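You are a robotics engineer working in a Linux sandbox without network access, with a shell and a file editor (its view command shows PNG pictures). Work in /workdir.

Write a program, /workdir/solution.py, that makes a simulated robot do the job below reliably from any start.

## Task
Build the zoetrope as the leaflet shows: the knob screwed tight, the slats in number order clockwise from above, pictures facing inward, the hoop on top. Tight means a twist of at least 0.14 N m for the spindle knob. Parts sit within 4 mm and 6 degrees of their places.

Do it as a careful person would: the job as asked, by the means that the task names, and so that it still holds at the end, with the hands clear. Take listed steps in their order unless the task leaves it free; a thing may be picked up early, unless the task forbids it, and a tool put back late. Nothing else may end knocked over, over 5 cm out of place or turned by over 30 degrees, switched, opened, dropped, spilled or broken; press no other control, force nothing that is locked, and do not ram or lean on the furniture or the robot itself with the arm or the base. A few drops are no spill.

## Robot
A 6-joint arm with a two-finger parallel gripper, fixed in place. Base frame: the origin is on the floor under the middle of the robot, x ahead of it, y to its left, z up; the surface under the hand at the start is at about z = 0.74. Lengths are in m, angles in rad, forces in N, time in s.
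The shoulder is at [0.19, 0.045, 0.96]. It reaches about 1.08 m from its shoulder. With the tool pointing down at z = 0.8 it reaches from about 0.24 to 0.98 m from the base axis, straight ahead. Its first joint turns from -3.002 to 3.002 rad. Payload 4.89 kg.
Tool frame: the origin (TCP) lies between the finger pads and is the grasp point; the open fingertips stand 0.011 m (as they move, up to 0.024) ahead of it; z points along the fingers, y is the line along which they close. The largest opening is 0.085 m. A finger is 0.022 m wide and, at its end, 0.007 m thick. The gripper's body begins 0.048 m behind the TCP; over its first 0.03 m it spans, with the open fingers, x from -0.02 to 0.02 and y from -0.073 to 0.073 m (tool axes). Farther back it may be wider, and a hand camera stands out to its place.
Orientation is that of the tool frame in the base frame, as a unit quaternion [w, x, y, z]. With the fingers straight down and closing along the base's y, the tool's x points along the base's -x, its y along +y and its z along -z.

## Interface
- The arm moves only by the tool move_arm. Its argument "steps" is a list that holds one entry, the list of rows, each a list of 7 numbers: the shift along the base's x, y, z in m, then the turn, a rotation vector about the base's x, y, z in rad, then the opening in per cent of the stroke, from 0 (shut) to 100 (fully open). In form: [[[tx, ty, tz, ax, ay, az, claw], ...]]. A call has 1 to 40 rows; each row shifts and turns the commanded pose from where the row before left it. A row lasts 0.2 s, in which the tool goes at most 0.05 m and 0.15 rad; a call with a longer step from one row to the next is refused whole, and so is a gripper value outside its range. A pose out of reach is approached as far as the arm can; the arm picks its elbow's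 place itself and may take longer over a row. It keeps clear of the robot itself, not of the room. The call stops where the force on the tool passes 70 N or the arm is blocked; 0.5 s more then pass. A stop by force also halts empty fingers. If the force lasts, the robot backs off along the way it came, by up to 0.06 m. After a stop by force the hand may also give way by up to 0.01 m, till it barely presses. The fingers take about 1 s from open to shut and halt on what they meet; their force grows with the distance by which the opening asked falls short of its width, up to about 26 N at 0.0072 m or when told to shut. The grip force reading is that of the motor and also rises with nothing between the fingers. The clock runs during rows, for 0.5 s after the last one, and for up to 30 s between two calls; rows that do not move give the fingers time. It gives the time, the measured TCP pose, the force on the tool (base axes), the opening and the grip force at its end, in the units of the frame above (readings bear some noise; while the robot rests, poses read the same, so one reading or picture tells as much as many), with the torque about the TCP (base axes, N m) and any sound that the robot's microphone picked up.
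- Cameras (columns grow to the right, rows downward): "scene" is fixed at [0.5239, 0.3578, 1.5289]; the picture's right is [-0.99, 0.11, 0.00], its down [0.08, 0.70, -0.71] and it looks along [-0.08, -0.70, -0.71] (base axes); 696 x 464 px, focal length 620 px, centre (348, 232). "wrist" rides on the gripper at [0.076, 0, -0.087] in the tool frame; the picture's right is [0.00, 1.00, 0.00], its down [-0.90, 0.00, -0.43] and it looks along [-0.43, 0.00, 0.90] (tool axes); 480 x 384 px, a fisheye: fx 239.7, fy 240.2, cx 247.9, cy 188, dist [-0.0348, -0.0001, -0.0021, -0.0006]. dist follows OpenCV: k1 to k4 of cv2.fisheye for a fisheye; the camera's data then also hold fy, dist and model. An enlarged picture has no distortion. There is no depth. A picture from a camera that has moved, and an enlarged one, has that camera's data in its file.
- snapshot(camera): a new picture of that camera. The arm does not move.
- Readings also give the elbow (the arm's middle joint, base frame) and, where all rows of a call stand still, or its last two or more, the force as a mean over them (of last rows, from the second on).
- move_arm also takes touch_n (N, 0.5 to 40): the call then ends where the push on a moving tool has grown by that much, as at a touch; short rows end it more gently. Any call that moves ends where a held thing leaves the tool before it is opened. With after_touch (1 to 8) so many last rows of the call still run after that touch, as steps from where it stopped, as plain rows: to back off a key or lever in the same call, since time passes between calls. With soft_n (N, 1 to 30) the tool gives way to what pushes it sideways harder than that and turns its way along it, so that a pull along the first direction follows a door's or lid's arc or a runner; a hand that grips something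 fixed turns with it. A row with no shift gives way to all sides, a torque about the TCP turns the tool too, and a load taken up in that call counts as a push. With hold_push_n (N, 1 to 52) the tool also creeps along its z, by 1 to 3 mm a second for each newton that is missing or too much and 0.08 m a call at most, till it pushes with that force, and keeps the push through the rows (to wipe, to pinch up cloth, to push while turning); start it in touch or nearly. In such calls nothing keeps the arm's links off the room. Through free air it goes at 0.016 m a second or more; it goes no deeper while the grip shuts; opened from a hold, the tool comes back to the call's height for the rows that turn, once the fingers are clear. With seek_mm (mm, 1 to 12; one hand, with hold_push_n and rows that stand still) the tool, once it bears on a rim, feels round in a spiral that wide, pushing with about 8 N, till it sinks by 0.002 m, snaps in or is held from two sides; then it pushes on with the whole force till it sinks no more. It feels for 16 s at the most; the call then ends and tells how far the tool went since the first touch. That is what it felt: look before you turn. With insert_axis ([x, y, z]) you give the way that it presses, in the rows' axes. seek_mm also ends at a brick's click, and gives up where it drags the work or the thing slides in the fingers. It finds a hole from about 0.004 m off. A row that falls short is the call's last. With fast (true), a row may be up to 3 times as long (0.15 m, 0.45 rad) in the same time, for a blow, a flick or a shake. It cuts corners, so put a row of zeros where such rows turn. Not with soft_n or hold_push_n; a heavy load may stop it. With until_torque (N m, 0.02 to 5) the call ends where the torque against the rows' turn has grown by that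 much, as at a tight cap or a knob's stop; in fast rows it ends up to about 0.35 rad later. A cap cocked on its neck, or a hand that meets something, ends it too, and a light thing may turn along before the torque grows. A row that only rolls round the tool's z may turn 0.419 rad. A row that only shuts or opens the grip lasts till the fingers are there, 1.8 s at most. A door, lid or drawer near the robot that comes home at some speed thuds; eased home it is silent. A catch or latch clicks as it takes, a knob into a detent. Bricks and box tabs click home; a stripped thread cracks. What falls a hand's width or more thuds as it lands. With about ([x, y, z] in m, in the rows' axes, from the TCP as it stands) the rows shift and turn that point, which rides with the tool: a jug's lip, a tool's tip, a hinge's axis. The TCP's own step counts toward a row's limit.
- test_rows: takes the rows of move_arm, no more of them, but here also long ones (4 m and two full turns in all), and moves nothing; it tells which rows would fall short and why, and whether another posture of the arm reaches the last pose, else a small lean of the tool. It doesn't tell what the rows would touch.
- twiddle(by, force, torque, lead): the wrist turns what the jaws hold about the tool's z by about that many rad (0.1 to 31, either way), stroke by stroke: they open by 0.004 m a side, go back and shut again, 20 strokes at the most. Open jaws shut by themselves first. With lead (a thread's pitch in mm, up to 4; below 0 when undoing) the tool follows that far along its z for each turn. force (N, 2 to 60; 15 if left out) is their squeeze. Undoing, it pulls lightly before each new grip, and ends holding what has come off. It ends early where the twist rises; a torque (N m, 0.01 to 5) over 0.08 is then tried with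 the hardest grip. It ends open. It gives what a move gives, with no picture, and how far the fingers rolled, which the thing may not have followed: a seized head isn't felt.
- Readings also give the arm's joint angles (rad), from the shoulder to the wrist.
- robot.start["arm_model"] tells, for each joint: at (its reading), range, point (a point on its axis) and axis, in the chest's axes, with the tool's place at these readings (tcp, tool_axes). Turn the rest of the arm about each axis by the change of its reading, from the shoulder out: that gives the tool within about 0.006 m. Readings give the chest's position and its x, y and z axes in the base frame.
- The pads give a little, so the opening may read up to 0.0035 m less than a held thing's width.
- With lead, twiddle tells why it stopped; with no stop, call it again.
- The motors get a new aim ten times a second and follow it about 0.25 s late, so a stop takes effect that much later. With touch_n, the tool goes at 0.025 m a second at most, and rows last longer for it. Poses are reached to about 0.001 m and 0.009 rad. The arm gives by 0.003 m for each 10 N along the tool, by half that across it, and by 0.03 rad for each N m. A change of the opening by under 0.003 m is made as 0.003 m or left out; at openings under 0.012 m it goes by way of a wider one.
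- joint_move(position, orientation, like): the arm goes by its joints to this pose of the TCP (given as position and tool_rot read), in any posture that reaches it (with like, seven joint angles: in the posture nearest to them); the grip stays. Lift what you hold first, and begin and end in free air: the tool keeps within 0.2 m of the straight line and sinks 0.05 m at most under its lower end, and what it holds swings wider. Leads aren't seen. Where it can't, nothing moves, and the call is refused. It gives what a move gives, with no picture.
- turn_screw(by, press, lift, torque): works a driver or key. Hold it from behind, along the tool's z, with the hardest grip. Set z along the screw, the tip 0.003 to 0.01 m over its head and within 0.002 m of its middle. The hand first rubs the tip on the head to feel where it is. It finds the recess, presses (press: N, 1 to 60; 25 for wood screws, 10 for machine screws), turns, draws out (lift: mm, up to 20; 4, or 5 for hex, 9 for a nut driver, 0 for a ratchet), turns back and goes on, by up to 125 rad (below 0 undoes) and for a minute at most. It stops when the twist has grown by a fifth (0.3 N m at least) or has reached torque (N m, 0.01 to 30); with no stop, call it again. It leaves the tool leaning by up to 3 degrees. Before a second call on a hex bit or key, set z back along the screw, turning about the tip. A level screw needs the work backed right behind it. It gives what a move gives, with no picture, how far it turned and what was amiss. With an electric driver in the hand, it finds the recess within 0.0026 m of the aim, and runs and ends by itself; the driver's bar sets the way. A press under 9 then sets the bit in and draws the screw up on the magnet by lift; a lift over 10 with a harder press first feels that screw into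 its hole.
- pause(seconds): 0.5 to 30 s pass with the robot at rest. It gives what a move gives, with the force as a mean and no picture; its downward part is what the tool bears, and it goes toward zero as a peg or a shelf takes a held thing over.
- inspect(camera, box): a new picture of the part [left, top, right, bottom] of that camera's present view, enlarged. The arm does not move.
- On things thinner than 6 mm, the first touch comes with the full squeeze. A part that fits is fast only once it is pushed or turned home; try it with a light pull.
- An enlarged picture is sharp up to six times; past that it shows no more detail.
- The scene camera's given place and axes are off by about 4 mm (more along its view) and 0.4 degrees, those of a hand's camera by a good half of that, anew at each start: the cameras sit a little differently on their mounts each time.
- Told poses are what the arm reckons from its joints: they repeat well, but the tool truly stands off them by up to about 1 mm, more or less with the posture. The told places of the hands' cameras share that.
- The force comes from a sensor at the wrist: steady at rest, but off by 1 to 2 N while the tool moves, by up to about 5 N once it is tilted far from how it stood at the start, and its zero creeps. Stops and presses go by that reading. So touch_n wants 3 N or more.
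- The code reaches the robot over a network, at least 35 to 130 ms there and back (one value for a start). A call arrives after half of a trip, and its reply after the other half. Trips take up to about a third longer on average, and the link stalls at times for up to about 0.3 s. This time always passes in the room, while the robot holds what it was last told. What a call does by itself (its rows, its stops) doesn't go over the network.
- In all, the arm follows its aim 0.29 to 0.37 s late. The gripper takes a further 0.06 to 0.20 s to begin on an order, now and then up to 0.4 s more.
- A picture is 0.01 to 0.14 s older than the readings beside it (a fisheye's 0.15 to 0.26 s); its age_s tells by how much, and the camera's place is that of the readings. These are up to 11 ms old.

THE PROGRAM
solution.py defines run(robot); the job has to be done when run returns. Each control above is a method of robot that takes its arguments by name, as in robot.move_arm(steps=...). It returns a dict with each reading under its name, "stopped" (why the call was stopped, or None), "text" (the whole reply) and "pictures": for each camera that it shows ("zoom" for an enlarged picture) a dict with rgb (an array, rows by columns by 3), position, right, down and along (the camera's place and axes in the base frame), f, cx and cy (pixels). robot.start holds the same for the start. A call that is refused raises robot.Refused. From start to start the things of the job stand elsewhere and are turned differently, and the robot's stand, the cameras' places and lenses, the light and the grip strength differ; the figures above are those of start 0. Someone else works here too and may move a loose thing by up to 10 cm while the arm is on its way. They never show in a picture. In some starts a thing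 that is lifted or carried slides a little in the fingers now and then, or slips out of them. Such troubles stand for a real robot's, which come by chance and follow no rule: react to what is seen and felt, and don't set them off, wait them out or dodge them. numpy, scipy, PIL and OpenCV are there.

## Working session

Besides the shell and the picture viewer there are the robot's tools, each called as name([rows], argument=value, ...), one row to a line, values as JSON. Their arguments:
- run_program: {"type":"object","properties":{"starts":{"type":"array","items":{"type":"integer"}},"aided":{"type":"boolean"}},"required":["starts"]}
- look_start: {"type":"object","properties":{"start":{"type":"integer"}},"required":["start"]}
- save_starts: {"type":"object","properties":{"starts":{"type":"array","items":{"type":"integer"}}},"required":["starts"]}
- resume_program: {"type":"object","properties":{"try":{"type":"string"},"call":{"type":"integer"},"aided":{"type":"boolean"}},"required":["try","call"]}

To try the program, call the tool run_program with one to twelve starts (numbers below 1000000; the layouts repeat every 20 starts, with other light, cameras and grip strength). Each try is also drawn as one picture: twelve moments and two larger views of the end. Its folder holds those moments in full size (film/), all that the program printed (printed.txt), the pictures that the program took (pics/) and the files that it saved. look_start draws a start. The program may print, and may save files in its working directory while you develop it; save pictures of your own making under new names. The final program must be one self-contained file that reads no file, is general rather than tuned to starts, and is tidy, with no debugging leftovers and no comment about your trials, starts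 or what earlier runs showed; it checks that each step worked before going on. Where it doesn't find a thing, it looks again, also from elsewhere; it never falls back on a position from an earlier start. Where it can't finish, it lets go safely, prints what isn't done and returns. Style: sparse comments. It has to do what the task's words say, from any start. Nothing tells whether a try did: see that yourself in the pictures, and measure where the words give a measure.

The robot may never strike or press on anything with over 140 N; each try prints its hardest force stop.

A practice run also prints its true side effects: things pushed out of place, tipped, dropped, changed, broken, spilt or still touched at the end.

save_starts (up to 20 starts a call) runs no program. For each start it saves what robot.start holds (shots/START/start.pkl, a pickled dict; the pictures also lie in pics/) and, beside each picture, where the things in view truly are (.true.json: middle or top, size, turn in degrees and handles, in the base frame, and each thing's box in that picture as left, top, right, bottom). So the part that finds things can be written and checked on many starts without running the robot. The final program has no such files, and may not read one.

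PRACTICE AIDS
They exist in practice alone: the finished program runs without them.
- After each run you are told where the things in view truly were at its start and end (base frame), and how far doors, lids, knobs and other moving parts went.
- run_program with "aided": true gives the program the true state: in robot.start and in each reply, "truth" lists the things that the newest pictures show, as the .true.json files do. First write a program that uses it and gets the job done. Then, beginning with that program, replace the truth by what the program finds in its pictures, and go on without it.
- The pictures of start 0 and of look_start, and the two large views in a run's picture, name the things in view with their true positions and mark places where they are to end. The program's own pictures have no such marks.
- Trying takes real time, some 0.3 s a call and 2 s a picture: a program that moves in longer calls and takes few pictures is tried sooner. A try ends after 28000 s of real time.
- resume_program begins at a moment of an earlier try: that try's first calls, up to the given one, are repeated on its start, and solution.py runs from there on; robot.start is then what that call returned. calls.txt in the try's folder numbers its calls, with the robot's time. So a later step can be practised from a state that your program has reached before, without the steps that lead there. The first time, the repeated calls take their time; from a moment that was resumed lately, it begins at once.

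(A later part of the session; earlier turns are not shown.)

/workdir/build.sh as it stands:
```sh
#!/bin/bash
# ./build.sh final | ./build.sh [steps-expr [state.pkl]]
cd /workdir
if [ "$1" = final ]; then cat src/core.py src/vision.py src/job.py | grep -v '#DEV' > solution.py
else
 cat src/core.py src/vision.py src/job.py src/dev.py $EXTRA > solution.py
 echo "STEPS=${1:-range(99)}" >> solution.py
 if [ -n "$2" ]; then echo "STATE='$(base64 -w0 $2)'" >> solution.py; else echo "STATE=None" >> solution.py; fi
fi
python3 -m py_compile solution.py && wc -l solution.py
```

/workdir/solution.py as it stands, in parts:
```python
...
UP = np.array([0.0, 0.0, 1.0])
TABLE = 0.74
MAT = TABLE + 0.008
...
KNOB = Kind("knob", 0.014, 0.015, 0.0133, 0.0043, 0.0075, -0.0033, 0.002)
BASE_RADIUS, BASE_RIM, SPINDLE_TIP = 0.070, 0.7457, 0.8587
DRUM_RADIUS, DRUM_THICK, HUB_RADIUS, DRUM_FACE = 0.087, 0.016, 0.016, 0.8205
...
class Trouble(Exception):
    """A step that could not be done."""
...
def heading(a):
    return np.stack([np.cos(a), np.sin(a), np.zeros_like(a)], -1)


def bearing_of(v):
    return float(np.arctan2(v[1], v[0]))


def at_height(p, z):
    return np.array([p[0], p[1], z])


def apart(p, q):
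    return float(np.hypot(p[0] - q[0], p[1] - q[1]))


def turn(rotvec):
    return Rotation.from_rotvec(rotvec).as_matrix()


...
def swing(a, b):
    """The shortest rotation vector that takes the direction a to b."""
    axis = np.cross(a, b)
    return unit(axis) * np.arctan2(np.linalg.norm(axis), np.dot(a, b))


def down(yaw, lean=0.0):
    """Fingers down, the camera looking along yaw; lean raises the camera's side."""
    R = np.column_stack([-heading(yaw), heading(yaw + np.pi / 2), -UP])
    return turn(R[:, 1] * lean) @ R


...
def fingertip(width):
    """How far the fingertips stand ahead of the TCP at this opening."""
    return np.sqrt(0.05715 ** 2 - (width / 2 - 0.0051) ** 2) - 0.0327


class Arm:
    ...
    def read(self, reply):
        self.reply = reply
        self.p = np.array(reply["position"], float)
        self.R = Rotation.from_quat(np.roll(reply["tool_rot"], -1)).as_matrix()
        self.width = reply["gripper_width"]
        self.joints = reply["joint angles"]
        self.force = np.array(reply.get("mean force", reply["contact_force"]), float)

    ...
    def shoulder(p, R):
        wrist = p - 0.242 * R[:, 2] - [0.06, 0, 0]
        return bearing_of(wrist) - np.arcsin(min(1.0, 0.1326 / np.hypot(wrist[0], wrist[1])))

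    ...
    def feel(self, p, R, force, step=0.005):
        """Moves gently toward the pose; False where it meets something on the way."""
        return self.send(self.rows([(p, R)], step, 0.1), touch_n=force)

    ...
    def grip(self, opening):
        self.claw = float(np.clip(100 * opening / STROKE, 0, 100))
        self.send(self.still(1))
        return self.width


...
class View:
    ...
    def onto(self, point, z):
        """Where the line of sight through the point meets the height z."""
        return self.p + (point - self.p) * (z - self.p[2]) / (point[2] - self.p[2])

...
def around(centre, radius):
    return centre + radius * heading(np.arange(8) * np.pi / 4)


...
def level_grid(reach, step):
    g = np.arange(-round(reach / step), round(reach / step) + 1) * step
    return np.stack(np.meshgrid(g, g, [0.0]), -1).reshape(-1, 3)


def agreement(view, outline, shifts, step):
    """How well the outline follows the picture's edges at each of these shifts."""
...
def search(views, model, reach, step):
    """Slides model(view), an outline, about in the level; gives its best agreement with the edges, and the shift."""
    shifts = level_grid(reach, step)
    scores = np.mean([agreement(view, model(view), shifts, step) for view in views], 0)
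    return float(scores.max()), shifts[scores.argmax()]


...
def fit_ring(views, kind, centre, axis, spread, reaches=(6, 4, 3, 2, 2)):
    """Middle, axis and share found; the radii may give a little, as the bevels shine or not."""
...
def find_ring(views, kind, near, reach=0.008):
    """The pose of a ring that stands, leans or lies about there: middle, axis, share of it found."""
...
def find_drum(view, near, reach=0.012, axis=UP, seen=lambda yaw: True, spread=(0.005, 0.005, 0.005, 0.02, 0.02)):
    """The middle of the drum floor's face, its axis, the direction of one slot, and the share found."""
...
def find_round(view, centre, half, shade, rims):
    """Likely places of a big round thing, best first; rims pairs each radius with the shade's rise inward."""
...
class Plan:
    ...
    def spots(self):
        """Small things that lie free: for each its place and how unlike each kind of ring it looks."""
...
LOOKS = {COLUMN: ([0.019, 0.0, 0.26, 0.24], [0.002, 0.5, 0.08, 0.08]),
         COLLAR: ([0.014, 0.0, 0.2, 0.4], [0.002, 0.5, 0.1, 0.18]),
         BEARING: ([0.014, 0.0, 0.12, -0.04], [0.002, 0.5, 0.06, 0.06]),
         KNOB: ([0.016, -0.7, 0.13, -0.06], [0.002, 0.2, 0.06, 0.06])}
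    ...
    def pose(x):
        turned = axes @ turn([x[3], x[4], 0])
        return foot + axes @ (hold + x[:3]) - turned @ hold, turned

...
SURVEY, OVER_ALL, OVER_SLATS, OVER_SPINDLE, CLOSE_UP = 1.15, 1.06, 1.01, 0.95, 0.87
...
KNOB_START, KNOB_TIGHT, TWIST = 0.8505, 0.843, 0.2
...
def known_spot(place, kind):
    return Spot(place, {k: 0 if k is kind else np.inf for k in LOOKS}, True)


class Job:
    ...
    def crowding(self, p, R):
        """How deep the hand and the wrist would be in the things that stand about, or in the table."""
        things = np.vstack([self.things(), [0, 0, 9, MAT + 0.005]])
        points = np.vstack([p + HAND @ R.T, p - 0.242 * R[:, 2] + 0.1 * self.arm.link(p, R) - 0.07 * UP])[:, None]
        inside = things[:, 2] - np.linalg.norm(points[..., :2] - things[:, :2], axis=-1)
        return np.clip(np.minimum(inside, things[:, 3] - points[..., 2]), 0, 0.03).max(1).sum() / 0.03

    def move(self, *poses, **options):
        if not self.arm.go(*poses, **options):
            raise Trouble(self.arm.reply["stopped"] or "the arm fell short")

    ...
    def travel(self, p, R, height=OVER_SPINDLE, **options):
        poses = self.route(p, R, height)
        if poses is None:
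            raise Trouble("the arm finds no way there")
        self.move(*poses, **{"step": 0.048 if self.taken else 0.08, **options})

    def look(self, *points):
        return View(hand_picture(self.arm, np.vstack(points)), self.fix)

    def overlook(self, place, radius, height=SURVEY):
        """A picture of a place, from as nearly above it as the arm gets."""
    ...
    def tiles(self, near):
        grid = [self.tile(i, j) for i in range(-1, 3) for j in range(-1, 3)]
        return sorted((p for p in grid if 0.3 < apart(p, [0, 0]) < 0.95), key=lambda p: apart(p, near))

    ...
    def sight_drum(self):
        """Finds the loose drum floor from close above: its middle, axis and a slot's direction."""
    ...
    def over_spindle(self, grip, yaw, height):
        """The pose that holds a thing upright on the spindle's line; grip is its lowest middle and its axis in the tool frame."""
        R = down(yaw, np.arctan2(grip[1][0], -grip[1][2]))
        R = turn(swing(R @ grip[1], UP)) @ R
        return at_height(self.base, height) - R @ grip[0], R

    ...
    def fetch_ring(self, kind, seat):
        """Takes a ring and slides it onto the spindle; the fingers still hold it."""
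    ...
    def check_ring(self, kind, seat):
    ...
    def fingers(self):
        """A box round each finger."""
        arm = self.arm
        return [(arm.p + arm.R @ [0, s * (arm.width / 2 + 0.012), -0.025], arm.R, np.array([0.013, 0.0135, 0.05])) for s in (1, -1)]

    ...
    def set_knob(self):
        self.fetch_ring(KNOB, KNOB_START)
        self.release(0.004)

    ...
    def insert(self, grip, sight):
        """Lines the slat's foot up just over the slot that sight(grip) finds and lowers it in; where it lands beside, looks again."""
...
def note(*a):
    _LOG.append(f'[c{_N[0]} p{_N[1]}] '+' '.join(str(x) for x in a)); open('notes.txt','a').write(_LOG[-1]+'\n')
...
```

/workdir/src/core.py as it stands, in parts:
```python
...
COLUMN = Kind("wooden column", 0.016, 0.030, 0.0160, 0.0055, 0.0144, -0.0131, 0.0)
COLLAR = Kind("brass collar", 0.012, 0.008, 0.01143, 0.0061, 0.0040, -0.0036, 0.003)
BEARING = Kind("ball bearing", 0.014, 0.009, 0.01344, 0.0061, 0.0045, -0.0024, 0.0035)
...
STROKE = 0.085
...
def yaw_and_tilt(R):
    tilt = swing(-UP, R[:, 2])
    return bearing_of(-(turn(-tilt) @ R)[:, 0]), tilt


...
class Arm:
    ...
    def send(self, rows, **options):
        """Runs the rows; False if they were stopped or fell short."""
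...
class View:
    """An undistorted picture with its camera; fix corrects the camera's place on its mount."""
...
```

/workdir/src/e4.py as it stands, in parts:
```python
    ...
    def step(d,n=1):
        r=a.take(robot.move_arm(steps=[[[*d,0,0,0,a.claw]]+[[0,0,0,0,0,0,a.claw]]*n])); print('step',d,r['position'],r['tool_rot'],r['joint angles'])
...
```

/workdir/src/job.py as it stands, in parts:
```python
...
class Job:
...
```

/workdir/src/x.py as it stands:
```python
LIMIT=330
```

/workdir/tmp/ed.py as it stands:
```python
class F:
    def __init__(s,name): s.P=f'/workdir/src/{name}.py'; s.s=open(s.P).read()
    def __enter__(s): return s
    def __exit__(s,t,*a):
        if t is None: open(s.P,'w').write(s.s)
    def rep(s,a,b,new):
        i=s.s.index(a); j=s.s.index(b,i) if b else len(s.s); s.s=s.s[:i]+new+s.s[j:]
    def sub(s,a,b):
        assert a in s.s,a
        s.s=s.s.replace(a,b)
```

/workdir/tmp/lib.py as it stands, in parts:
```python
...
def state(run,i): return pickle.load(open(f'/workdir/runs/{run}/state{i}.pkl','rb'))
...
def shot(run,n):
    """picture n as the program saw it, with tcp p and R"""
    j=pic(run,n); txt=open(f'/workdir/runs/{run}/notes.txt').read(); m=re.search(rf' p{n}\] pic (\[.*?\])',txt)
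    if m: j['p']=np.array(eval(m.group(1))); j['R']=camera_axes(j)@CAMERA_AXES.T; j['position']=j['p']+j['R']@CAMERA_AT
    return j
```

```bash
cd /workdir && grep -h "\] examine" runs/01[5-9]*/notes.txt runs/020*/notes.txt | sed 's/.*examine \[//; s/\].*//' | awk '{m=0; for(i=1;i<=NF;i++) if($i>m) m=$i; printf "%s ", m}'; echo
cat > tmp/e.py <<'E'
import sys; sys.path.insert(0,'/workdir/tmp')
from ed import F
with F('core') as f:
    f.sub("BASE_RADIUS, BASE_RIM, SPINDLE_TIP = 0.070, 0.7457, 0.8587","BASE_RADIUS, BASE_RIM, SHOULDER, SPINDLE_TIP = 0.070, 0.7457, 0.842, 0.8587")
with F('vision') as f:
    f.rep("def find_ring(","    tried = []",'''def find_ring(views, kind, near, reach, floors):
    """The pose of a ring that stands, leans or lies about there: middle, axis, share of it found."""
    poses = [(floors[0], axis) for axis in tilts(0.3, 8) + tilts(0.6, 12)]
    poses += [(floor, axis) for floor in floors for axis in [UP, *heading(np.arange(16) * np.pi / 16)]]
''')
    f.sub('''def ring_outline(kind''','''def tilts(angle, n):
    return list(np.cos(angle) * UP + np.sin(angle) * heading(np.arange(n) * 2 * np.pi / n))


def ring_outline(kind''')
    f.sub('''def calibrate(views''','''def find_fallen_drum(view, near):
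    """As find_drum, where it may lean on something."""
    found = find_drum(view, view.onto(near, MAT + DRUM_THICK), 0.02)
    for tilt, n in ((0.15, 6), (0.3, 10), (0.45, 14)):
        centre = view.onto(near, TABLE + DRUM_THICK + DRUM_RADIUS * np.sin(tilt))
        for axis in tilts(tilt, n) if found[3] < 0.8 else []:
            found = max(found, find_drum(view, centre, 0.02, axis, spread=(0.01, 0.01, 0.01, 0.1, 0.1)), key=lambda f: f[3])
    return found


def calibrate(views''')
with F('job') as f:
    f.sub('''    def release(self, rise):''','''    def line_up(self, point, target, axes=np.eye(3), within=(0.0004, 0.0004)):
        """Makes up for the arm's small misses, till a point that rides with the tool stands over the target."""
        arm = self.arm
        for _ in range(4):
            error = (target - arm.p - arm.R @ point) * [1, 1, 0]
            if np.all(np.abs(error @ axes)[:2] <= within):
                return
            self.move((arm.aim[0] + error, arm.aim[1]), step=0.005)

    def release(self, rise):''')
    f.rep("            for _ in range(4):\n                error = (over","            was = ","            self.line_up(grip[0], over, upright, (0.0005, 0.0003))\n")
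    f.rep("    def sight_drum(self):","    def calibrate(self):",'''    def sight_drum(self):
        """Finds the loose drum floor from close above: its middle, axis and a slot's direction."""
        axis = UP
        for tile in [None, self.drum] + self.tiles(self.drum):
            if tile is not None:
                view = self.overlook(tile, 0.26)
                drums = (find_fallen_drum(view, p) for p in find_round(view, tile, 0.3, woodness, [(DRUM_RADIUS, 0.2)])[:3])
                drum = next((drum for drum in drums if drum[3] > 0.55), None)
                if not drum:
                    continue
                self.drum, axis = drum[:2]
            *pose, share = find_drum(self.overlook(self.drum, 0.1, self.drum[2] + 0.13), self.drum, 0.016, axis)
            note('drum', np.round(pose[0], 4), np.round(pose[1], 3), round(share, 2))  #DEV
            if share > 0.6:
                self.drum = pose[0]
                return pose
        raise Trouble("the drum floor is not to be seen")

''')
    f.sub("        self.drum = centre + (BASE_RIM - rim[2]) * UP\n","        self.drum = centre + (BASE_RIM - rim[2]) * UP\n        self.spare = at_height(centre, MAT)\n")
    f.rep("    def examine(self, place):","    # The spindle",'''    def survey_stand(self, kind):
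        """Notes where this ring may have fallen onto the spindle, the base or the drum floor."""
        places = [self.base] * (kind is not KNOB)
        for middle in [self.base] + [self.drum] * (apart(self.base, self.drum) > 0.01):
            view, shifts = self.overlook(middle, 0.12, 1.0), level_grid(0.096, 0.002)
            shifts = shifts[np.abs(np.linalg.norm(shifts, axis=1) - 0.06) < 0.036]
            centre = at_height(middle, self.floors(middle + [0.05, 0, 0])[0] + kind.height / 2)
            scores = np.max([agreement(view, ring_outline(kind, centre, axis, view.p), shifts, 0.002) for axis in [UP] + tilts(0.25, 4)], 0)
            note('stand', round(scores.max(), 2), shifts[scores.argmax()])  #DEV
            places.append(centre + shifts[scores.argmax()])
        self.spots += [known_spot(place, kind) for place in places]

    def floors(self, place):
        """The heights on which a ring may rest there."""
        if apart(place, self.base) < 0.005:
            return [SHOULDER]
        if apart(place, self.drum) < DRUM_RADIUS:
            return [self.drum[2]]
        return [BASE_RIM + 0.003, BASE_RIM + 0.008] if apart(place, self.base) < BASE_RADIUS else [TABLE, MAT]

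    def examine(self, place):
        """Looks at a small thing from two sides: its kind, middle and axis, and the two views."""
        floors = self.floors(place)
        place = at_height(place, floors[-1] + 0.004)
        p = at_height(place, max(floors[0] + CLOSE_UP - TABLE, (SPINDLE_TIP + 0.045) * (apart(place, self.base) < 0.1)))
        yaws = bearing_of(place) + 0.3 * np.arange(-9, 9)
        costs = np.array([self.crowding(p, down(yaw)) + 0.02 * abs(yaw - bearing_of(place)) for yaw in yaws])
        first = np.argmin(np.convolve(costs, np.ones(5), "valid"))
        self.travel(p, down(yaws[first]), opening=0.045, rest=True)
        views = [self.look(around(place, 0.055))]
        self.move((p, down(yaws[first + 4])), rest=True)
        views.append(self.look(around(place, 0.055)))
        for reach in (0.012, 0.028):
            fits = {kind: find_ring(views, kind, place, reach, floors) for kind in LOOKS}
            kind = max(fits, key=lambda k: fits[k][2])
            if fits[kind][2] > 0.6:
                break
        centre, axis, share = fits[kind]
        note('examine', np.round([f[2] for f in fits.values()], 2), np.round(centre, 4), np.round(axis, 2))  #DEV
        if axis[2] > np.cos(0.1):
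            centre, axis = at_height(centre, min(floors, key=lambda z: abs(z + kind.height / 2 - centre[2])) + kind.height / 2), UP
        return kind if share > 0.5 and centre[2] > floors[0] else None, centre, axis, views

    def find(self, kind):
        """Examines the likely spots; where the thing is at none, looks about afresh, and at last at the unlikely ones."""
        near = min(self.spots, key=lambda spot: spot.costs[kind]).place if self.spots else self.drum
        surveys = [partial(self.survey, tile) for tile in [near] + self.tiles(near)]
        surveys.insert(2, partial(self.survey_stand, kind))
        for survey, doubt in [(None, 10)] + [(survey, 12) for survey in surveys] + [(None, np.inf)]:
            if survey:
                survey()
            for spot in sorted((spot for spot in self.spots if spot.costs[kind] < doubt), key=lambda spot: spot.costs[kind])[:6]:
                self.spots = [other for other in self.spots if other is not spot]
                found, centre, axis, views = self.examine(spot.place)
                if found is kind:
                    return centre, axis, views
                self.spots.append(known_spot(centre if found else spot.place, found))
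        self.spots = []
        raise Trouble("it is not to be seen")

''')
    f.sub("poses = [(axis, down(yaw)) for yaw in np.arange(36) * np.pi / 18]","poses = [(axis, down(yaw, lean)) for yaw in np.arange(36) * np.pi / 18 for lean in (0, 0.45)]")
    f.sub('''        self.move(self.over_spindle(grip, yaw, SPINDLE_TIP + 0.005))
''','''        arm = self.arm
        self.move(self.over_spindle(grip, yaw, SPINDLE_TIP + 0.005))
        self.line_up(grip[0], self.base, within=(0.0007, 0.0007))
        if seat < SHOULDER and arm.feel(arm.aim[0] + (SHOULDER - SPINDLE_TIP) * UP, arm.aim[1], 5):
            self.line_up(grip[0], self.base)
''')
    f.rep("    def check_ring(","        R = turn(swing(UP, axis)) @ down(bearing_of(centre))",'''    def on_seat(self, kind, seat, slack=0.003):
        """The height of the ring's foot if it is seen on the spindle about there."""
        centre = at_height(self.base, seat + kind.height / 2)
        for side in (0, 1.5, -1.5):
            self.travel(at_height(self.base, SPINDLE_TIP + 0.045), down(bearing_of(self.base) + side), SPINDLE_TIP + 0.045, opening=0.04, rest=True)
            view = self.look(around(centre, 0.035))
            for guess in centre + np.outer(np.arange(0.003 - slack, slack, 0.004), UP):
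                shift = search([view], lambda _: ring_outline(kind, guess, UP, view.p), 0.004, 0.0005)[1]
                seen, _, share = fit_ring([view], kind, guess + shift, UP, [0.001, 0.001, 0.001, 0.01, 0.01])
                note('seat', np.round((seen - centre) * 1e3, 1), round(share, 2))  #DEV
                if share > 0.5 and abs(seen[2] - centre[2]) < slack:
                    self.base = at_height(seen, BASE_RIM)
                    return seen[2] - kind.height / 2

    def stack_ring(self, kind, seat):
        if self.unsure and self.on_seat(kind, seat):
            return
        self.fetch_ring(kind, seat)
        self.release(SPINDLE_TIP + 0.045 - self.arm.p[2])
        if not self.on_seat(kind, seat):
            raise Trouble("it is not seen on its seat")

    def drum_on_spindle(self):
        """The drum floor's middle, axis and a slot's direction if it is on its seat or caught on the spindle's shoulder."""
        self.travel(at_height(self.base, 0.96), down(bearing_of(self.base)), rest=True)
        view = self.look(around(at_height(self.base, DRUM_FACE), 0.11))
        for height in (DRUM_FACE, SHOULDER + DRUM_THICK):
            *pose, share = find_drum(view, at_height(self.base, height), 0.006)
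            note('drum on', np.round((pose[0] - at_height(self.base, height)) * 1e3, 1), np.round(pose[1], 3), round(share, 2))  #DEV
            if share > 0.5:
                return pose

    def fetch_drum(self, centre, axis):
''')
    f.rep('''        self.release(0.1)
        due =''',"    def fingers(self)",'''        self.release(0.05)

    def stack_drum(self):
        found = self.unsure and self.drum_on_spindle()
        if not found or found[0][2] > DRUM_FACE + 0.003:
            self.fetch_drum(*(found or self.sight_drum())[:2])
            found = self.drum_on_spindle()
        if not found or found[0][2] > DRUM_FACE + 0.003:
            raise Trouble("it is not seen on its seat")
        self.drum, self.base, self.yaw = at_height(found[0], DRUM_FACE), at_height(found[0], BASE_RIM), found[2]

''')
    f.rep("    def set_knob(self):","        for _ in range(6):\n            arm.read(self.robot.twiddle",'''    def set_knob(self):
        """Sees to it that the knob is on the thread; gives the height of its foot."""
        height = self.unsure and self.on_seat(KNOB, (KNOB_START + KNOB_TIGHT) / 2, 0.007)
        if not height:
            self.fetch_ring(KNOB, KNOB_START)
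            self.release(0.004)
        return height or KNOB_START

    def tighten_knob(self):
        arm, tips = self.arm, KNOB.height / 2 - KNOB.depth + fingertip(2 * KNOB.radius)
        height, R = self.set_knob(), down(bearing_of(self.base))
        if NO_TWIDDLE: return self.move((at_height(arm.p, SPINDLE_TIP + 0.045), arm.R), step=0.02)  #DEV
        self.move((at_height(self.base, arm.p[2]), R), (at_height(self.base, height + tips), R), step=0.02)
        self.line_up(np.zeros(3), self.base)
''')
    f.sub("        self.check_ring(KNOB, KNOB_TIGHT)\n","        if not self.on_seat(KNOB, KNOB_TIGHT):\n            raise Trouble(\"it is not seen screwed down\")\n")
    f.sub('''             ("the knob", job.set_knob),
             ("tightening the knob", job.tighten_knob),''','''             ("the knob", job.tighten_knob),''')
    f.sub("                step()\n                break","                step()\n                job.unsure = False\n                break")
    f.sub("        self.places.pop(k, None)\n        if (k + 1)","        self.places.pop(k, None)\n        self.taken = self.arm.p, self.arm.R, self.taken[2]\n        if (k + 1)")
    f.sub('''        arm.feel(*self.over_spindle(grip, yaw, seat + 0.0005), 4, 0.003)
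''','''        self.line_up(grip[0], self.drum)
        arm.feel(arm.aim[0] - 0.0155 * UP, arm.aim[1], 4, 0.003)
''')
with F('dev') as f:
    f.sub("LIMIT=9999\n","LIMIT=9999; NO_TWIDDLE=False\n")
E
python3 tmp/e.py; ./build.sh; sed -n '/^class Job/,$p' solution.py | grep -n "self.spare" | cut -c1-100; grep -n "lower \[" runs/018_start44/notes.txt | head -12 | cut -c1-80
```

```text
np.float64(0.84), np.float64(0.95), np.float64(0.29), np.float64(0.63) np.float64(0.27), np.float64(0.71) np.float64(0.94), np.float64(0.87), np.float64(0.91), 0.97 0.7 0.95 0.96 0.65 0.89 0.96 0.68 0.97 0.68 0.96 0.91 0.68 0.96 0.89 0.83 0.84 0.95 0.69 0.81 0.97 0.95 0.68 0.83 0.94 0.98 0.63 0.67 0.51 0.71 0.54 0.95 0.7 0.91 0.95 0.99 0.97 0.81 0.81 0.94 0.62 0.93 0.97 0.8 0.82 0.95 0.41 0.81 0.85 0.8 0.99 
1795 solution.py
5:        self.base = self.drum = self.hoop = self.rack = self.side = self.spare = self.grounds = No
232:        self.spare = at_height(centre, MAT)
664:                options.append((axes[:, 2] @ unit(self.spare * [1, 1, 0]), self.spare + 0.003 * 
699:            if not parks and apart(self.strays[k], self.spare) < 0.02:
713:            self.strays[k] = self.spare
27:[c44 p14] lower [-0.4  0.7 81.1] [ 0.4 -0.3 -1.4]
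39:[c66 p18] lower [ 0.3 -0.1 53.2] [-0.7 -0.7 -0.3]
52:[c88 p22] lower [ 0.2  0.1 43.4] [-0.3 -0.7 -0.2]
63:[c107 p25] lower [ 0.3 -0.2 -0.1] [-0.8 -0.8 -2. ]
74:[c127 p29] lower [ 0.4 -0.   6.6] [-1.1 -0.3 -0.4]
87:[c149 p33] lower [-0.3  0.3 -0.2] [-1.8 -1.  -0.4]
289:[c597 p75] lower [0.3 0.2 0.2] [ 0.  -0.1  0.8]
```

```bash
cd /workdir && grep -h "\] examine" runs/018*/notes.txt | grep "0\.5[14]" | cut -c1-120; cat > tmp/e.py <<'E'
import sys; sys.path.insert(0,'/workdir/tmp')
from ed import F
with F('job') as f:
    f.sub("note('lower', np.round((arm.p - p) * 1e3, 1), np.round(arm.force, 1))","note('lower', np.round((arm.p - p) @ R * 1e3, 1), round(yaw_and_tilt(R)[0], 1))")
    f.sub("note('seek', np.round((arm.p - p) * 1e3, 1), np.round(arm.force, 1), arm.reply['stopped'])","note('seek', np.round((arm.p - p) @ R * 1e3, 1), np.round(arm.force, 1))")
with F('dev') as f:
    f.sub("and k!='twiddle'","and 'seek_mm' not in a and k!='twiddle'")
E
python3 tmp/e.py; ./build.sh
```

```text
[c32 p13] examine [0.51 0.32 0.49 0.43] [ 0.5855 -0.5372  0.7551] [ 0.78 -0.62  0.09]
[c76 p21] examine [0.23 0.3  0.54 0.42] [ 0.6451 -0.4454  0.7491] [ 0.21 -0.22  0.95]
[c53 p17] examine [0.22 0.95 0.3  0.43] [ 0.5461 -0.2167  0.7518] [0.01 0.   1.  ]
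[c134 p32] examine [0.2  0.23 0.41 0.81] [ 0.5478 -0.3931  0.7553] [-0.03  0.01  1.  ]
1795 solution.py
```

run_program(starts=[65,71], aided=true)

```text
start 65: the program ran to its end; ended at 865 s after 547 calls; force stops 0; side effects: none; picture: runs/030_start65/film.png
truly, at the start (base frame, m): wooden column middle [0.731, -0.221, 0.755], turned -8.0 degrees; brass collar middle [0.558, -0.227, 0.752], turned 39.0 degrees; ball bearing middle [0.608, -0.353, 0.751], turned -155.0 degrees; drum floor middle [0.431, -0.3, 0.762], turned 41.0 degrees; brass collar middle [0.167, -0.426, 0.744], turned 84.0 degrees; picture slat middle [0.148, -0.751, 0.793], turned -128.0 degrees; picture slat middle [0.133, -0.682, 0.793], turned -128.0 degrees; picture slat middle [0.092, -0.822, 0.793], turned -128.0 degrees; picture slat middle [0.021, -0.823, 0.793], turned -128.0 degrees; picture slat middle [0.077, -0.753, 0.793], turned -128.0 degrees; picture slat middle [0.12, -0.787, 0.793], turned -128.0 degrees; picture slat middle [0.16, -0.646, 0.793], turned -128.0 degrees; picture slat middle [0.176, -0.716, 0.793], turned -128.0 degrees; picture slat middle [0.049, -0.788, 0.793], turned -128.0 degrees; picture slat middle [0.064, -0.857, 0.793], turned -128.0 degrees; picture slat middle [0.105, -0.717, 0.793], turned -128.0 degrees
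truly, at the end (base frame, m): brass collar middle [0.262, -0.481, 0.838], turned -14.0 degrees; drum floor middle [0.262, -0.481, 0.819], turned -14.0 degrees; picture slat middle [0.19, -0.501, 0.854], turned 106.0 degrees; picture slat middle [0.191, -0.462, 0.854], turned 76.0 degrees; picture slat middle [0.211, -0.43, 0.854], turned 46.0 degrees; picture slat middle [0.242, -0.409, 0.854], turned 16.0 degrees; picture slat middle [0.334, -0.499, 0.854], turned -104.0 degrees; picture slat middle [0.315, -0.532, 0.854], turned -134.0 degrees; picture slat middle [0.282, -0.552, 0.854], turned -164.0 degrees; picture slat middle [0.244, -0.552, 0.854], turned 166.0 degrees; picture slat middle [0.21, -0.534, 0.854], turned 136.0 degrees; top hoop middle [0.262, -0.481, 0.898], turned -79.0 degrees; spindle knob middle [0.262, -0.481, 0.851], turned 104.0 degrees; zoetrope foot middle [0.262, -0.481, 0.799], turned -135.0 degrees; zoetrope leaflet middle [0.457, -0.729, 0.873], turned -132.0 degrees; drum board middle [0.463, -0.27, 0.747], turned -132.0 degrees
Trouble with slat 7: stopped in row 3: the held thing left the tool; the commanded pose is now the measured one
The zoetrope is built.

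start 71: the program ran to its end; ended at 798 s after 516 calls; force stops 0; side effects: none; picture: runs/030_start71/film.png
truly, at the start (base frame, m): wooden column middle [0.796, -0.062, 0.755], turned 165.0 degrees; brass collar middle [0.738, 0.268, 0.752], turned -75.0 degrees; ball bearing middle [0.866, 0.204, 0.744], turned 158.0 degrees; drum floor middle [0.671, 0.089, 0.762], turned 90.0 degrees; brass collar middle [0.522, -0.107, 0.744], turned -78.0 degrees; picture slat middle [0.79, -0.425, 0.793], turned -91.0 degrees; picture slat middle [0.736, -0.379, 0.793], turned -91.0 degrees; picture slat middle [0.788, -0.515, 0.793], turned -91.0 degrees; picture slat middle [0.733, -0.559, 0.793], turned -91.0 degrees; picture slat middle [0.734, -0.469, 0.793], turned -91.0 degrees; picture slat middle [0.789, -0.47, 0.793], turned -91.0 degrees; picture slat middle [0.737, -0.334, 0.793], turned -91.0 degrees; picture slat middle [0.791, -0.38, 0.793], turned -91.0 degrees; picture slat middle [0.733, -0.514, 0.793], turned -91.0 degrees; picture slat middle [0.787, -0.56, 0.793], turned -91.0 degrees; picture slat middle [0.735, -0.424, 0.793], turned -91.0 degrees
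truly, at the end (base frame, m): drum floor middle [0.674, -0.156, 0.819], turned 30.0 degrees; brass collar middle [0.674, -0.156, 0.838], turned -72.0 degrees; picture slat middle [0.636, -0.22, 0.854], turned 150.0 degrees; picture slat middle [0.61, -0.192, 0.854], turned 120.0 degrees; picture slat middle [0.599, -0.155, 0.854], turned 90.0 degrees; picture slat middle [0.61, -0.118, 0.854], turned 60.0 degrees; picture slat middle [0.638, -0.092, 0.854], turned 30.0 degrees; picture slat middle [0.674, -0.081, 0.854], turned 0.0 degrees; picture slat middle [0.711, -0.091, 0.854], turned -30.0 degrees; picture slat middle [0.738, -0.119, 0.854], turned -60.0 degrees; picture slat middle [0.748, -0.155, 0.854], turned -89.0 degrees; picture slat middle [0.738, -0.192, 0.854], turned -120.0 degrees; picture slat middle [0.711, -0.219, 0.854], turned -149.0 degrees; picture slat middle [0.674, -0.229, 0.854], turned -179.0 degrees; top hoop middle [0.674, -0.156, 0.898], turned 172.0 degrees; spindle knob middle [0.674, -0.155, 0.851], turned 118.0 degrees
The zoetrope is built.
```

```bash
cd /workdir; for s in 65 71; do echo "=== $s"; grep -v '] pic' runs/030_start$s/notes.txt | grep -v "spots\|\] slot \|\] drum \[\|\] lean\|\] held\|\] slat \|grasp\|\] grip\|== slat" | sed 's/  */ /g' | cut -c1-110; done
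```

```text
=== 65
[c0 p0] == finding the parts 0
[c31 p13] tip - rim [0. 0.25]
[c31 p13] fix [ 0.0024 -0.0003 -0.0012 0.0011 -0.0021 0.0019] [ 0.2616 -0.4811 0.7457] [ 0.4307 -0.3 0.7635] 1
[c31 p13] == the column 31
[c36 p15] examine [0.82 0.26 0.32 0.49] [ 0.7312 -0.2206 0.7539] [ 0. -0. 1.]
[c46 p16] in hand [0.6 0.1 0. ] [ 0.013 -0. 0. ] 0.62
[c50 p16] lower [ 0.6 0.1 -49.3] -1.3
[c51 p16] seek [0.3 0.2 0.8] [0.4 0.5 3.6]
[c56 p17] seat [-0.3 -0.3 0.2] 0.66
[c56 p17] == the lower collar 72
[c61 p19] examine [0.19 0.95 0.4 0.4 ] [ 0.1676 -0.4266 0.7434] [ 0. -0. 1.]
[c71 p20] in hand [-0.1 0.1 -0. ] [ 0.003 -0.002 0. ] 0.88
[c74 p20] lower [-0.2 -0.1 -0.6] -1.3
[c79 p21] seat [ 0.2 -0.1 -0.3] 0.79
[c79 p21] == the bearing 103
[c84 p23] examine [0.25 0.22 0.4 0.72] [ 0.5997 -0.4202 0.7473] [0. 0.01 1. ]
[c89 p25] examine [0.26 0.36 0.56 0.47] [ 0.6079 -0.3528 0.75 ] [ 0.38 -0.35 0.86]
[c99 p26] in hand [-0.3 0. 0. ] [-0.019 0.002 0.002] 0.75
[c105 p26] lower [-0.9 0.2 -0.6] -1.3
[c110 p27] seat [ 0.1 0.2 -0.3] 0.8
[c110 p27] == the drum floor 156
[c122 p29] in hand [-0. 0.1 0.1] [0.001 0.002 0. ] 1.0
[c129 p29] lower [-0.2 0.6 -0.3] -1.3
[c134 p30] drum on [ 0.5 0.4 -0.2] [-0.001 0. 1. ] 1.0
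[c134 p30] == the upper collar 184
[c139 p32] examine [0.23 0.96 0.34 0.48] [ 0.5578 -0.2271 0.7512] [ 0.01 -0. 1. ]
[c149 p33] in hand [0.3 0. 0. ] [ 0.003 -0.002 0. ] 0.83
[c158 p33] lower [-0.4 -0.4 -6.2] -1.3
[c159 p33] seek [ 0.2 -1.6 1. ] [-0.4 1.9 7.2]
[c164 p34] seat [-1.5 0.3 0.6] 0.79
[c164 p34] == the knob 227
[c169 p36] examine [0.28 0.27 0.39 0.71] [ 0.5997 -0.4204 0.7473] [-0.01 0.01 1. ]
[c179 p37] in hand [ 0.5 -0.1 -0. ] [0.004 0.018 0. ] 0.72
[c181 p37] lower [ 0.5 0.2 -6.3] -1.6
[c182 p37] seek [0.6 0.6 0.7] [1.7 0.7 6.8]
[c187 p37] twiddle 18.675 None [0.0005 0.0001 0.8479] 0.0411
[c188 p37] twiddle 15.708 None [0.0007 0.0003 0.8466] 0.0411
[c189 p37] twiddle 3.159 the twist at the wrist rose to the torque asked for [0.0006 0.0001 0.846 ] 0.0411
[c194 p38] seat [ 0.9 -0.3 -0.4] 0.7
[c194 p38] == reading the slats' numbers 436
[c200 p39] rough rack 0.73 [ 0.104 -0.7533 0.748 ] 2.49
[c203 p40] rack (array([ 0.1119, -0.7519, 0.748 ]), np.float64(2.4743975372468423)) [ 4 9 5 11 2 7 10 3 6 1 8 
[c225 p42] insert [-0.14 -0.32 14.56] [-0.49 -0.01 1.26] [ 0.2 -0.2 -0.2]
[c229 p43] stands [-0.39 -0.11 -2.96] 1.0
[c251 p45] insert [-0.05 0.4 14.71] [-0.34 0.12 1.01] [0. 0.2 0. ]
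[c255 p46] stands [ 0.25 -0.28 -3.4 ] 0.71
[c276 p48] insert [ 0.45 -0.06 14.31] [ 0.02 -0.2 1.81] [-0.1 0.2 0. ]
[c280 p49] stands [ 1.53 -0.49 -3.39] 0.83
[c302 p51] insert [-0.19 -0.15 14.82] [ 0.3 -0.37 1.62] [0.3 0.6 0.1]
[c306 p52] stands [ 1.4 -0.14 -3.4 ] 0.71
[c325 p54] insert [-0.3 -0.17 15.41] [ 0.2 -0.11 0.71] [ 0.1 0.2 -0.1]
[c329 p55] stands [ 1.9 -3.48 -3.12] 0.96
[c348 p57] insert [ 0.22 -0.1 15.04] [ 0.36 -0.11 1.74] [ 0.2 -0.2 -0.3]
[c352 p58] stands [ 1.08 0.26 -3.65] 0.79
[c364 p59] STOPPED move_arm stopped in row 3: the held thing left the tool; the commanded pose is now the meas
[c364 p59] TROUBLE stopped in row 3: the held thing left the tool; the commanded pose is now the measured one
[c369 p60] slots [-0.23 -0.27 -0.25 -0.32 -0.27 0.74 0.71 0.69 0.7 0.65 0.68 -0.34]
[c369 p60] count [1 1 1 1 1 0 0 0 0 0 0 1] -0.003
[c388 p62] insert [ 0.3 -0.27 14.91] [-0.13 -0.12 1.41] [ 0.8 -0.1 0.2]
[c392 p63] stands [ 0.38 -0.06 -3.21] 0.71
[c413 p65] insert [ 0.12 -0.28 15.35] [0.34 0.36 1.35] [ 0.1 0.1 -0.3]
[c417 p66] stands [ 0.56 -0.34 -3.15] 0.62
[c437 p68] insert [ 0.44 -0.01 14.97] [-0.19 0.07 1.57] [0.2 0.1 0.1]
[c441 p69] stands [ 0.85 1.67 -3.23] 0.67
[c459 p71] insert [ 0.07 0.16 14.7 ] [ 0.49 -0.13 1.9 ] [ 0.1 -0.1 0.1]
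[c463 p72] stands [ 1.12 -2.72 -2.9 ] 0.75
[c483 p74] insert [-0.19 0.15 15.55] [-0.12 -0.07 0.45] [0.1 0.3 0.3]
[c487 p75] stands [ 0.49 0.13 -3. ] 0.67
[c505 p77] insert [ 0.17 -0.06 15.11] [ 0.6 -0.06 1.61] [0.2 0.3 0.2]
[c508 p78] stands [ 1.21 -2.31 -2.9 ] 0.83
[c508 p78] == the full round of slats 827
[c511 p79] slots [ 0.18 -0.32 -0.35 -0.3 -0.29 -0.34 -0.48 -0.28 0.09 -0.43 -0.25 -0.36]
[c511 p79] count [1 1 1 1 1 1 1 1 1 1 1 1] -0.016
[c511 p79] == the hoop 830
[c514 p80] hoop [-0.0805 -0.705 0.7619] [-0.009 -0.001 1. ] 1.0
[c524 p80] pose -4.55 lean 0.01 crowd 0.0 [-0.042 -0.771 0.774]
[c533 p81] in hand [1.1 0.1 1.5] [0.016 0.01 0. ] 0.76
[c539 p81] hoop down [0.5 0.2 0.8] [ 0.3 0.4 -0.3]
[c547 p83] hoop on [-0.1 -0.4 -1.2] [-0.004 0.014 1. ] 0.81
=== 71
[c0 p0] == finding the parts 0
[c30 p11] tip - rim [-0.25 0. ]
[c30 p11] fix [ 0. -0.0021 -0.0028 0.0017 -0.0039 0.0003] [ 0.6753 -0.1551 0.7457] [0.6711 0.089 0.7635] 1.0
[c30 p11] == the column 27
[c35 p13] examine [0.83 0.28 0.31 0.28] [ 0.7965 -0.0621 0.7534] [0. 0. 1.]
[c45 p14] in hand [ 1.4 -0.2 0. ] [0.003 0.003 0. ] 0.68
[c49 p14] lower [ 0.5 0.5 -67. ] -0.5
[c50 p14] seek [ 2. -1. 0.7] [-2.1 0.9 4.2]
[c55 p15] seat [-1.2 -0.1 -0.3] 0.6
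[c55 p15] == the lower collar 72
[c60 p17] examine [0.22 0.95 0.32 0.39] [0.7381 0.2683 0.7512] [0.01 0. 1. ]
[c70 p18] in hand [ 0.1 -0.1 0. ] [ 0.004 -0.002 -0. ] 0.91
[c74 p18] lower [0.6 0.1 0. ] -0.5
[c79 p19] seat [ 0.2 -0.1 -0.1] 0.76
[c79 p19] == the bearing 104
[c84 p21] examine [0.23 0.23 0.4 0.73] [0.8446 0.1547 0.7471] [-0. -0. 1.]
[c89 p23] examine [0.27 0.3 1. 0.44] [0.8661 0.2039 0.7436] [ 0. -0. 1.]
[c99 p24] in hand [ 0.8 -0.2 -0. ] [-0.005 0.002 0. ] 0.71
[c102 p24] lower [-0.2 0.2 -0.3] -0.5
[c107 p25] seat [ 1.3 -0.1 -0.9] 0.79
[c107 p25] == the drum floor 144
[c119 p27] in hand [-0.2 -0.1 -0.2] [ 0.003 0. -0. ] 1.0
[c123 p27] lower [ 0.4 -0.4 -0.1] -0.5
[c128 p28] drum on [-0.6 -0. -0.5] [-0. -0. 1.] 1.0
[c128 p28] == the upper collar 169
[c133 p30] examine [0.17 0.96 0.38 0.31] [ 0.5222 -0.1067 0.7435] [0. 0. 1.]
[c143 p31] in hand [ 0.8 -0.2 -0. ] [ 0.001 0.002 -0. ] 0.78
[c150 p31] lower [-0.6 0.2 -8.3] -0.5
[c151 p31] seek [ 0.9 -0.2 0.8] [-1.7 1. 6.4]
[c156 p32] seat [-0.8 0.3 0. ] 0.77
[c156 p32] == the knob 204
[c161 p34] examine [0.23 0.27 0.41 0.69] [0.8444 0.1547 0.7475] [0.01 0. 1. ]
[c171 p35] in hand [ 0.6 -0.1 -0. ] [-0.008 0.002 0. ] 0.56
[c173 p35] lower [ 0.1 -0.2 0.4] -0.5
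[c178 p35] twiddle 18.5 None [ 0.0005 -0.0005 0.8469] 0.0416
[c179 p35] twiddle 15.882 None [ 0.0006 -0.0001 0.8449] 0.0416
[c180 p35] twiddle 3.176 the twist at the wrist rose to the torque asked for [ 0.0001 -0.0002 0.8446] 0.042
[c185 p36] seat [ 0.7 -0.4 -1. ] 0.55
[c185 p36] == reading the slats' numbers 401
[c188 p37] rough rack 0.75 [ 0.7477 -0.4464 0.748 ] 3.14
[c191 p38] rack (array([ 0.762, -0.447, 0.748]), np.float64(3.12018397943565)) [ 4 9 5 11 2 7 10 3 6 1 8 12] 0
[c209 p40] insert [-0.1 -0.24 15.46] [-0.39 -0.28 1.46] [ 0. -0.4 1.2]
[c213 p41] stands [ 0.89 -0.04 -3.46] 0.83
[c231 p43] insert [-0.2 -0.17 15.41] [ 0.2 -0.17 1.11] [-0.1 -0.3 0.9]
[c235 p44] stands [ 0.17 -2.5 -3.15] 0.54
[c257 p46] insert [ 0.02 -1. 14.86] [-0.18 -0.12 1.96] [0.3 0.7 1.5]
[c261 p47] stands [ 0.2 -2.93 -3.33] 0.5
[c281 p49] insert [-0.35 0.21 16.03] [-0.65 0.41 1.03] [-0.4 -0.5 0.9]
[c285 p50] stands [-0.51 0.34 -3.48] 0.83
[c304 p52] insert [ 0.01 -0.29 15.72] [ 0.21 -0.09 1.32] [-0.5 0.2 0.7]
[c308 p53] stands [ 0.57 -2.3 -3.08] 0.5
[c316 p54] ASTRAY [-0.5 -0.7 1.9] {'fast': True}
[c328 p55] insert [ 0.43 -0.15 14.21] [0.44 0.45 1.61] [-0.4 -0.1 0.9]
[c332 p56] stands [ 0.65 2.07 -3.62] 0.83
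[c353 p58] insert [-0.07 -0.16 14.84] [ 0.53 -0.07 0.74] [-0.4 -0.4 1.1]
[c357 p59] stands [ 1.38 0. -3.52] 0.83
[c375 p61] insert [ 0.46 -0.15 14.85] [ 0.66 -0.15 1.15] [-0.4 -0.1 0.7]
[c379 p62] stands [ 2.16 -0.97 -3.89] 0.62
[c401 p64] insert [ 0.15 0.29 14.79] [0.03 0.42 1.68] [ 0.4 -1.4 1.1]
[c405 p65] stands [ 0.29 -0.08 -2.88] 0.83
[c430 p67] ASTRAY [1.6 1.5 0.6] {}
[c434 p67] insert [-0.08 0.13 14.32] [-0.08 -0.07 2.32] [-0.1 -0.4 0.6]
[c438 p68] stands [-0.11 0.96 -3.54] 0.79
[c460 p70] insert [-0.52 -0. 15.1 ] [-0.22 -0.3 1.5 ] [0. 0. 0.6]
[c464 p71] stands [ 0.22 0.39 -3.39] 0.75
[c486 p73] insert [-0.31 0.36 15.7 ] [-0.19 0.26 0.69] [ 0. -0.1 0.5]
[c489 p74] stands [ 0.31 0.25 -3.43] 0.83
[c489 p74] == the full round of slats 765
[c492 p75] slots [-0.32 -0.26 -0.3 -0.27 -0.42 -0.29 -0.35 -0.26 -0.44 -0.33 -0.29 -0.31]
[c492 p75] count [1 1 1 1 1 1 1 1 1 1 1 1] -0.012
[c492 p75] == the hoop 769
[c495 p76] hoop [ 0.5349 -0.4086 0.7617] [-0. -0.008 1. ] 1.0
[c496 p76] pose -4.61 lean 0.01 crowd 0.0 [ 0.469 -0.447 0.773]
[c505 p77] in hand [-0.4 -1.4 1.4] [ 0.017 -0.003 0. ] 0.73
[c508 p77] ASTRAY [-0.8 -1.9 0.9] {'touch_n': 4}
[c508 p77] hoop down [-0.3 -0.3 1.4] [-0.1 0. 0.1]
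[c516 p79] hoop on [-0.1 0.2 -1.3] [-0.011 0.008 1. ] 0.77
```

View /workdir/runs/030_start65/film.png

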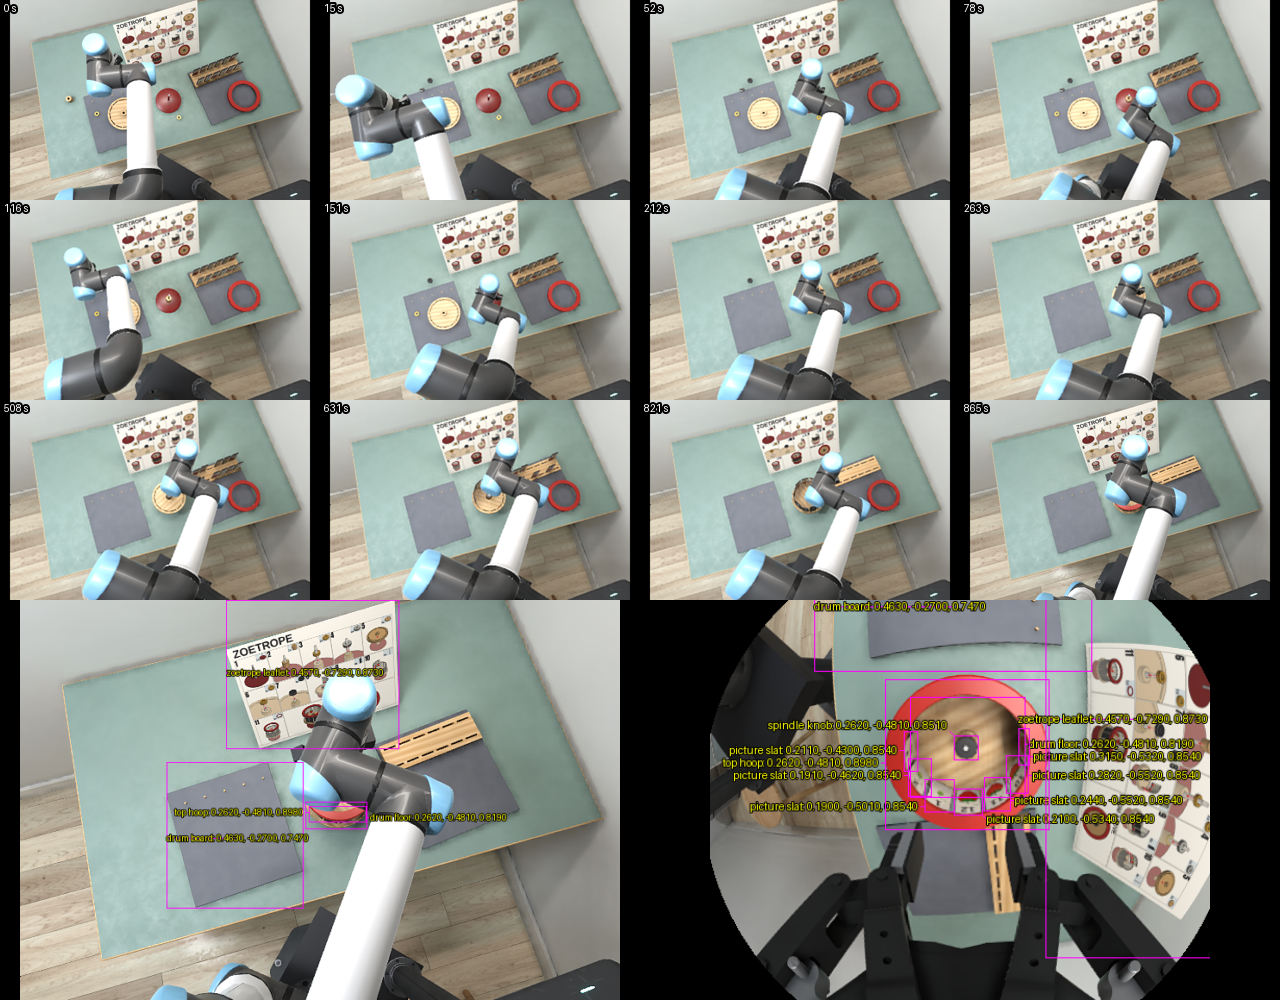

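```bash
cd /workdir && cat > tmp/t62.py <<'E'
from lib import *
for run,cases in (('030_start65',((17,2,COLLAR,.7875,.003),(21,3,BEARING,.7955,.003),(30,5,COLLAR,.834,.003),(34,6,KNOB,.84675,.007),(38,7,KNOB,.84675,.007),(17,2,COLUMN,.7575,.003))),('030_start71',((15,2,COLLAR,.7875,.003),(19,3,BEARING,.7955,.003),(28,5,COLLAR,.834,.003),(32,6,KNOB,.84675,.007),(36,7,KNOB,.84675,.007)))):
  for n,i,kind,seat,slack in cases:
    st=state(run,i); view=View(shot(run,n),st['fix']); centre=at_height(st['base'],seat+kind.height/2); o=[]
    for guess in centre + np.outer(np.arange(0.003 - slack, slack, 0.004), UP):
        shift = search([view], lambda _: ring_outline(kind, guess, UP, view.p), 0.004, 0.0005)[1]
        seen, _, share = fit_ring([view], kind, guess + shift, UP, [0.001, 0.001, 0.001, 0.01, 0.01])
        o.append((round(share,2),round(float(seen[2]-centre[2])*1e3,1)))
    print(run,n,kind.name,[(float(a),b) for a,b in o])
E
python3 tmp/t62.py
cat > tmp/e.py <<'E'
import sys; sys.path.insert(0,'/workdir/tmp')
from ed import F
with F('job') as f:
    f.sub("return kind if share > 0.5 and centre[2] > floors[0] else None","return kind if share > (0.4 if floors[0] == TABLE else 0.55) and centre[2] > floors[0] else None")
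    f.sub("np.arange(0.003 - slack, slack, 0.004)","np.arange(0.003 - slack, slack - 0.002, 0.004)")
E
python3 tmp/e.py
python3 - <<'E'
import json,glob
D={}
for s in range(20):
    T=[t for f in glob.glob(f'/workdir/shots/{s}/pics/*.true.json') for t in json.load(open(f))['things'] if t['name']=='drum floor']
    D[s]=T[0]['centre'][:2] if T else None
print(D)
open('/workdir/src/x_drop2.py','w').write(f'''
NO_TWIDDLE=True
DRUMS={D}
PLAN={{0:(2,.85),6:(4,.85),7:(5,1),8:(1,1),10:(6,.85),12:(3,2),13:(4,1),14:(6,1),16:(4,.5),17:(5,.85),18:(3,.85),19:(1,.5),3:(2,1),9:(4,2),15:(5,2),2:(6,.5),1:(1,.85),4:(3,.5)}}
_co=Job.carry_over; _C=[0,None]
def carry_over(self,grip,height,seat):
    if _C[1] is None:
        L=min(DRUMS,key=lambda s:apart(DRUMS[s] or (9,9),self.spare)); _C[1]=PLAN.get(L,(0,0)); note('layout',L,_C[1])
    _C[0]+=1; part,s=_C[1]; arm=self.arm
    if _C[0]!=part: return _co(self,grip,height,seat)
    wide=100*min(.085,arm.width+.02)/STROKE
    if s>=1:
        yaw=_co(self,grip,height,seat)
        if s==2: self.move(self.over_spindle(grip,yaw,SPINDLE_TIP+.005)); self.line_up(grip[0],self.base)
        arm.grip(wide*STROKE/100)
    else:
        def cut(*poses,**o):
            rows=arm.rows(poses,0.048,0.36); d=np.cumsum([np.hypot(r[0],r[1]) for r in rows]); n=int(np.searchsorted(d,s*d[-1]))
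            for r in rows[max(n-1,0):]: r[6]=wide
            arm.claw=wide; arm.send(rows[:n+2],fast=True); return True
        arm.go=cut; _co(self,grip,height,seat); del arm.go
    self.taken=None; raise Trouble('dropped on purpose')
Job.carry_over=carry_over
''')
E
EXTRA=src/x_drop2.py ./build.sh 'range(8)'
```

```text
030_start65 17 brass collar [(0.19, -0.7)]
030_start65 21 ball bearing [(0.44, -2.4)]
030_start65 30 brass collar [(0.29, 0.5)]
030_start65 34 knob [(0.23, -7.1), (0.15, 2.9), (0.11, 3.6)]
030_start65 38 knob [(0.7, -4.2), (0.7, -3.4), (0.59, -0.1)]
030_start65 17 wooden column [(0.66, 0.2)]
030_start71 15 brass collar [(0.22, -2.2)]
030_start71 19 ball bearing [(0.44, -1.4)]
030_start71 28 brass collar [(0.27, 1.9)]
030_start71 32 knob [(0.25, -8.8), (0.13, 0.5), (0.13, 4.3)]
030_start71 36 knob [(0.53, -4.8), (0.43, -1.1), (0.53, -3.1)]
{0: [0.548, -0.173], 1: [0.61, -0.115], 2: [0.513, -0.209], 3: [0.512, -0.278], 4: [0.507, -0.305], 5: [0.431, -0.3], 6: [0.552, -0.171], 7: [0.516, -0.195], 8: [0.53, -0.109], 9: [0.439, -0.24], 10: [0.513, -0.279], 11: [0.671, 0.089], 12: [0.462, -0.331], 13: [0.562, -0.201], 14: [0.442, -0.209], 15: [0.404, -0.262], 16: [0.491, -0.201], 17: [0.434, -0.232], 18: [0.567, -0.18], 19: [0.579, -0.137]}
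1818 solution.py
```

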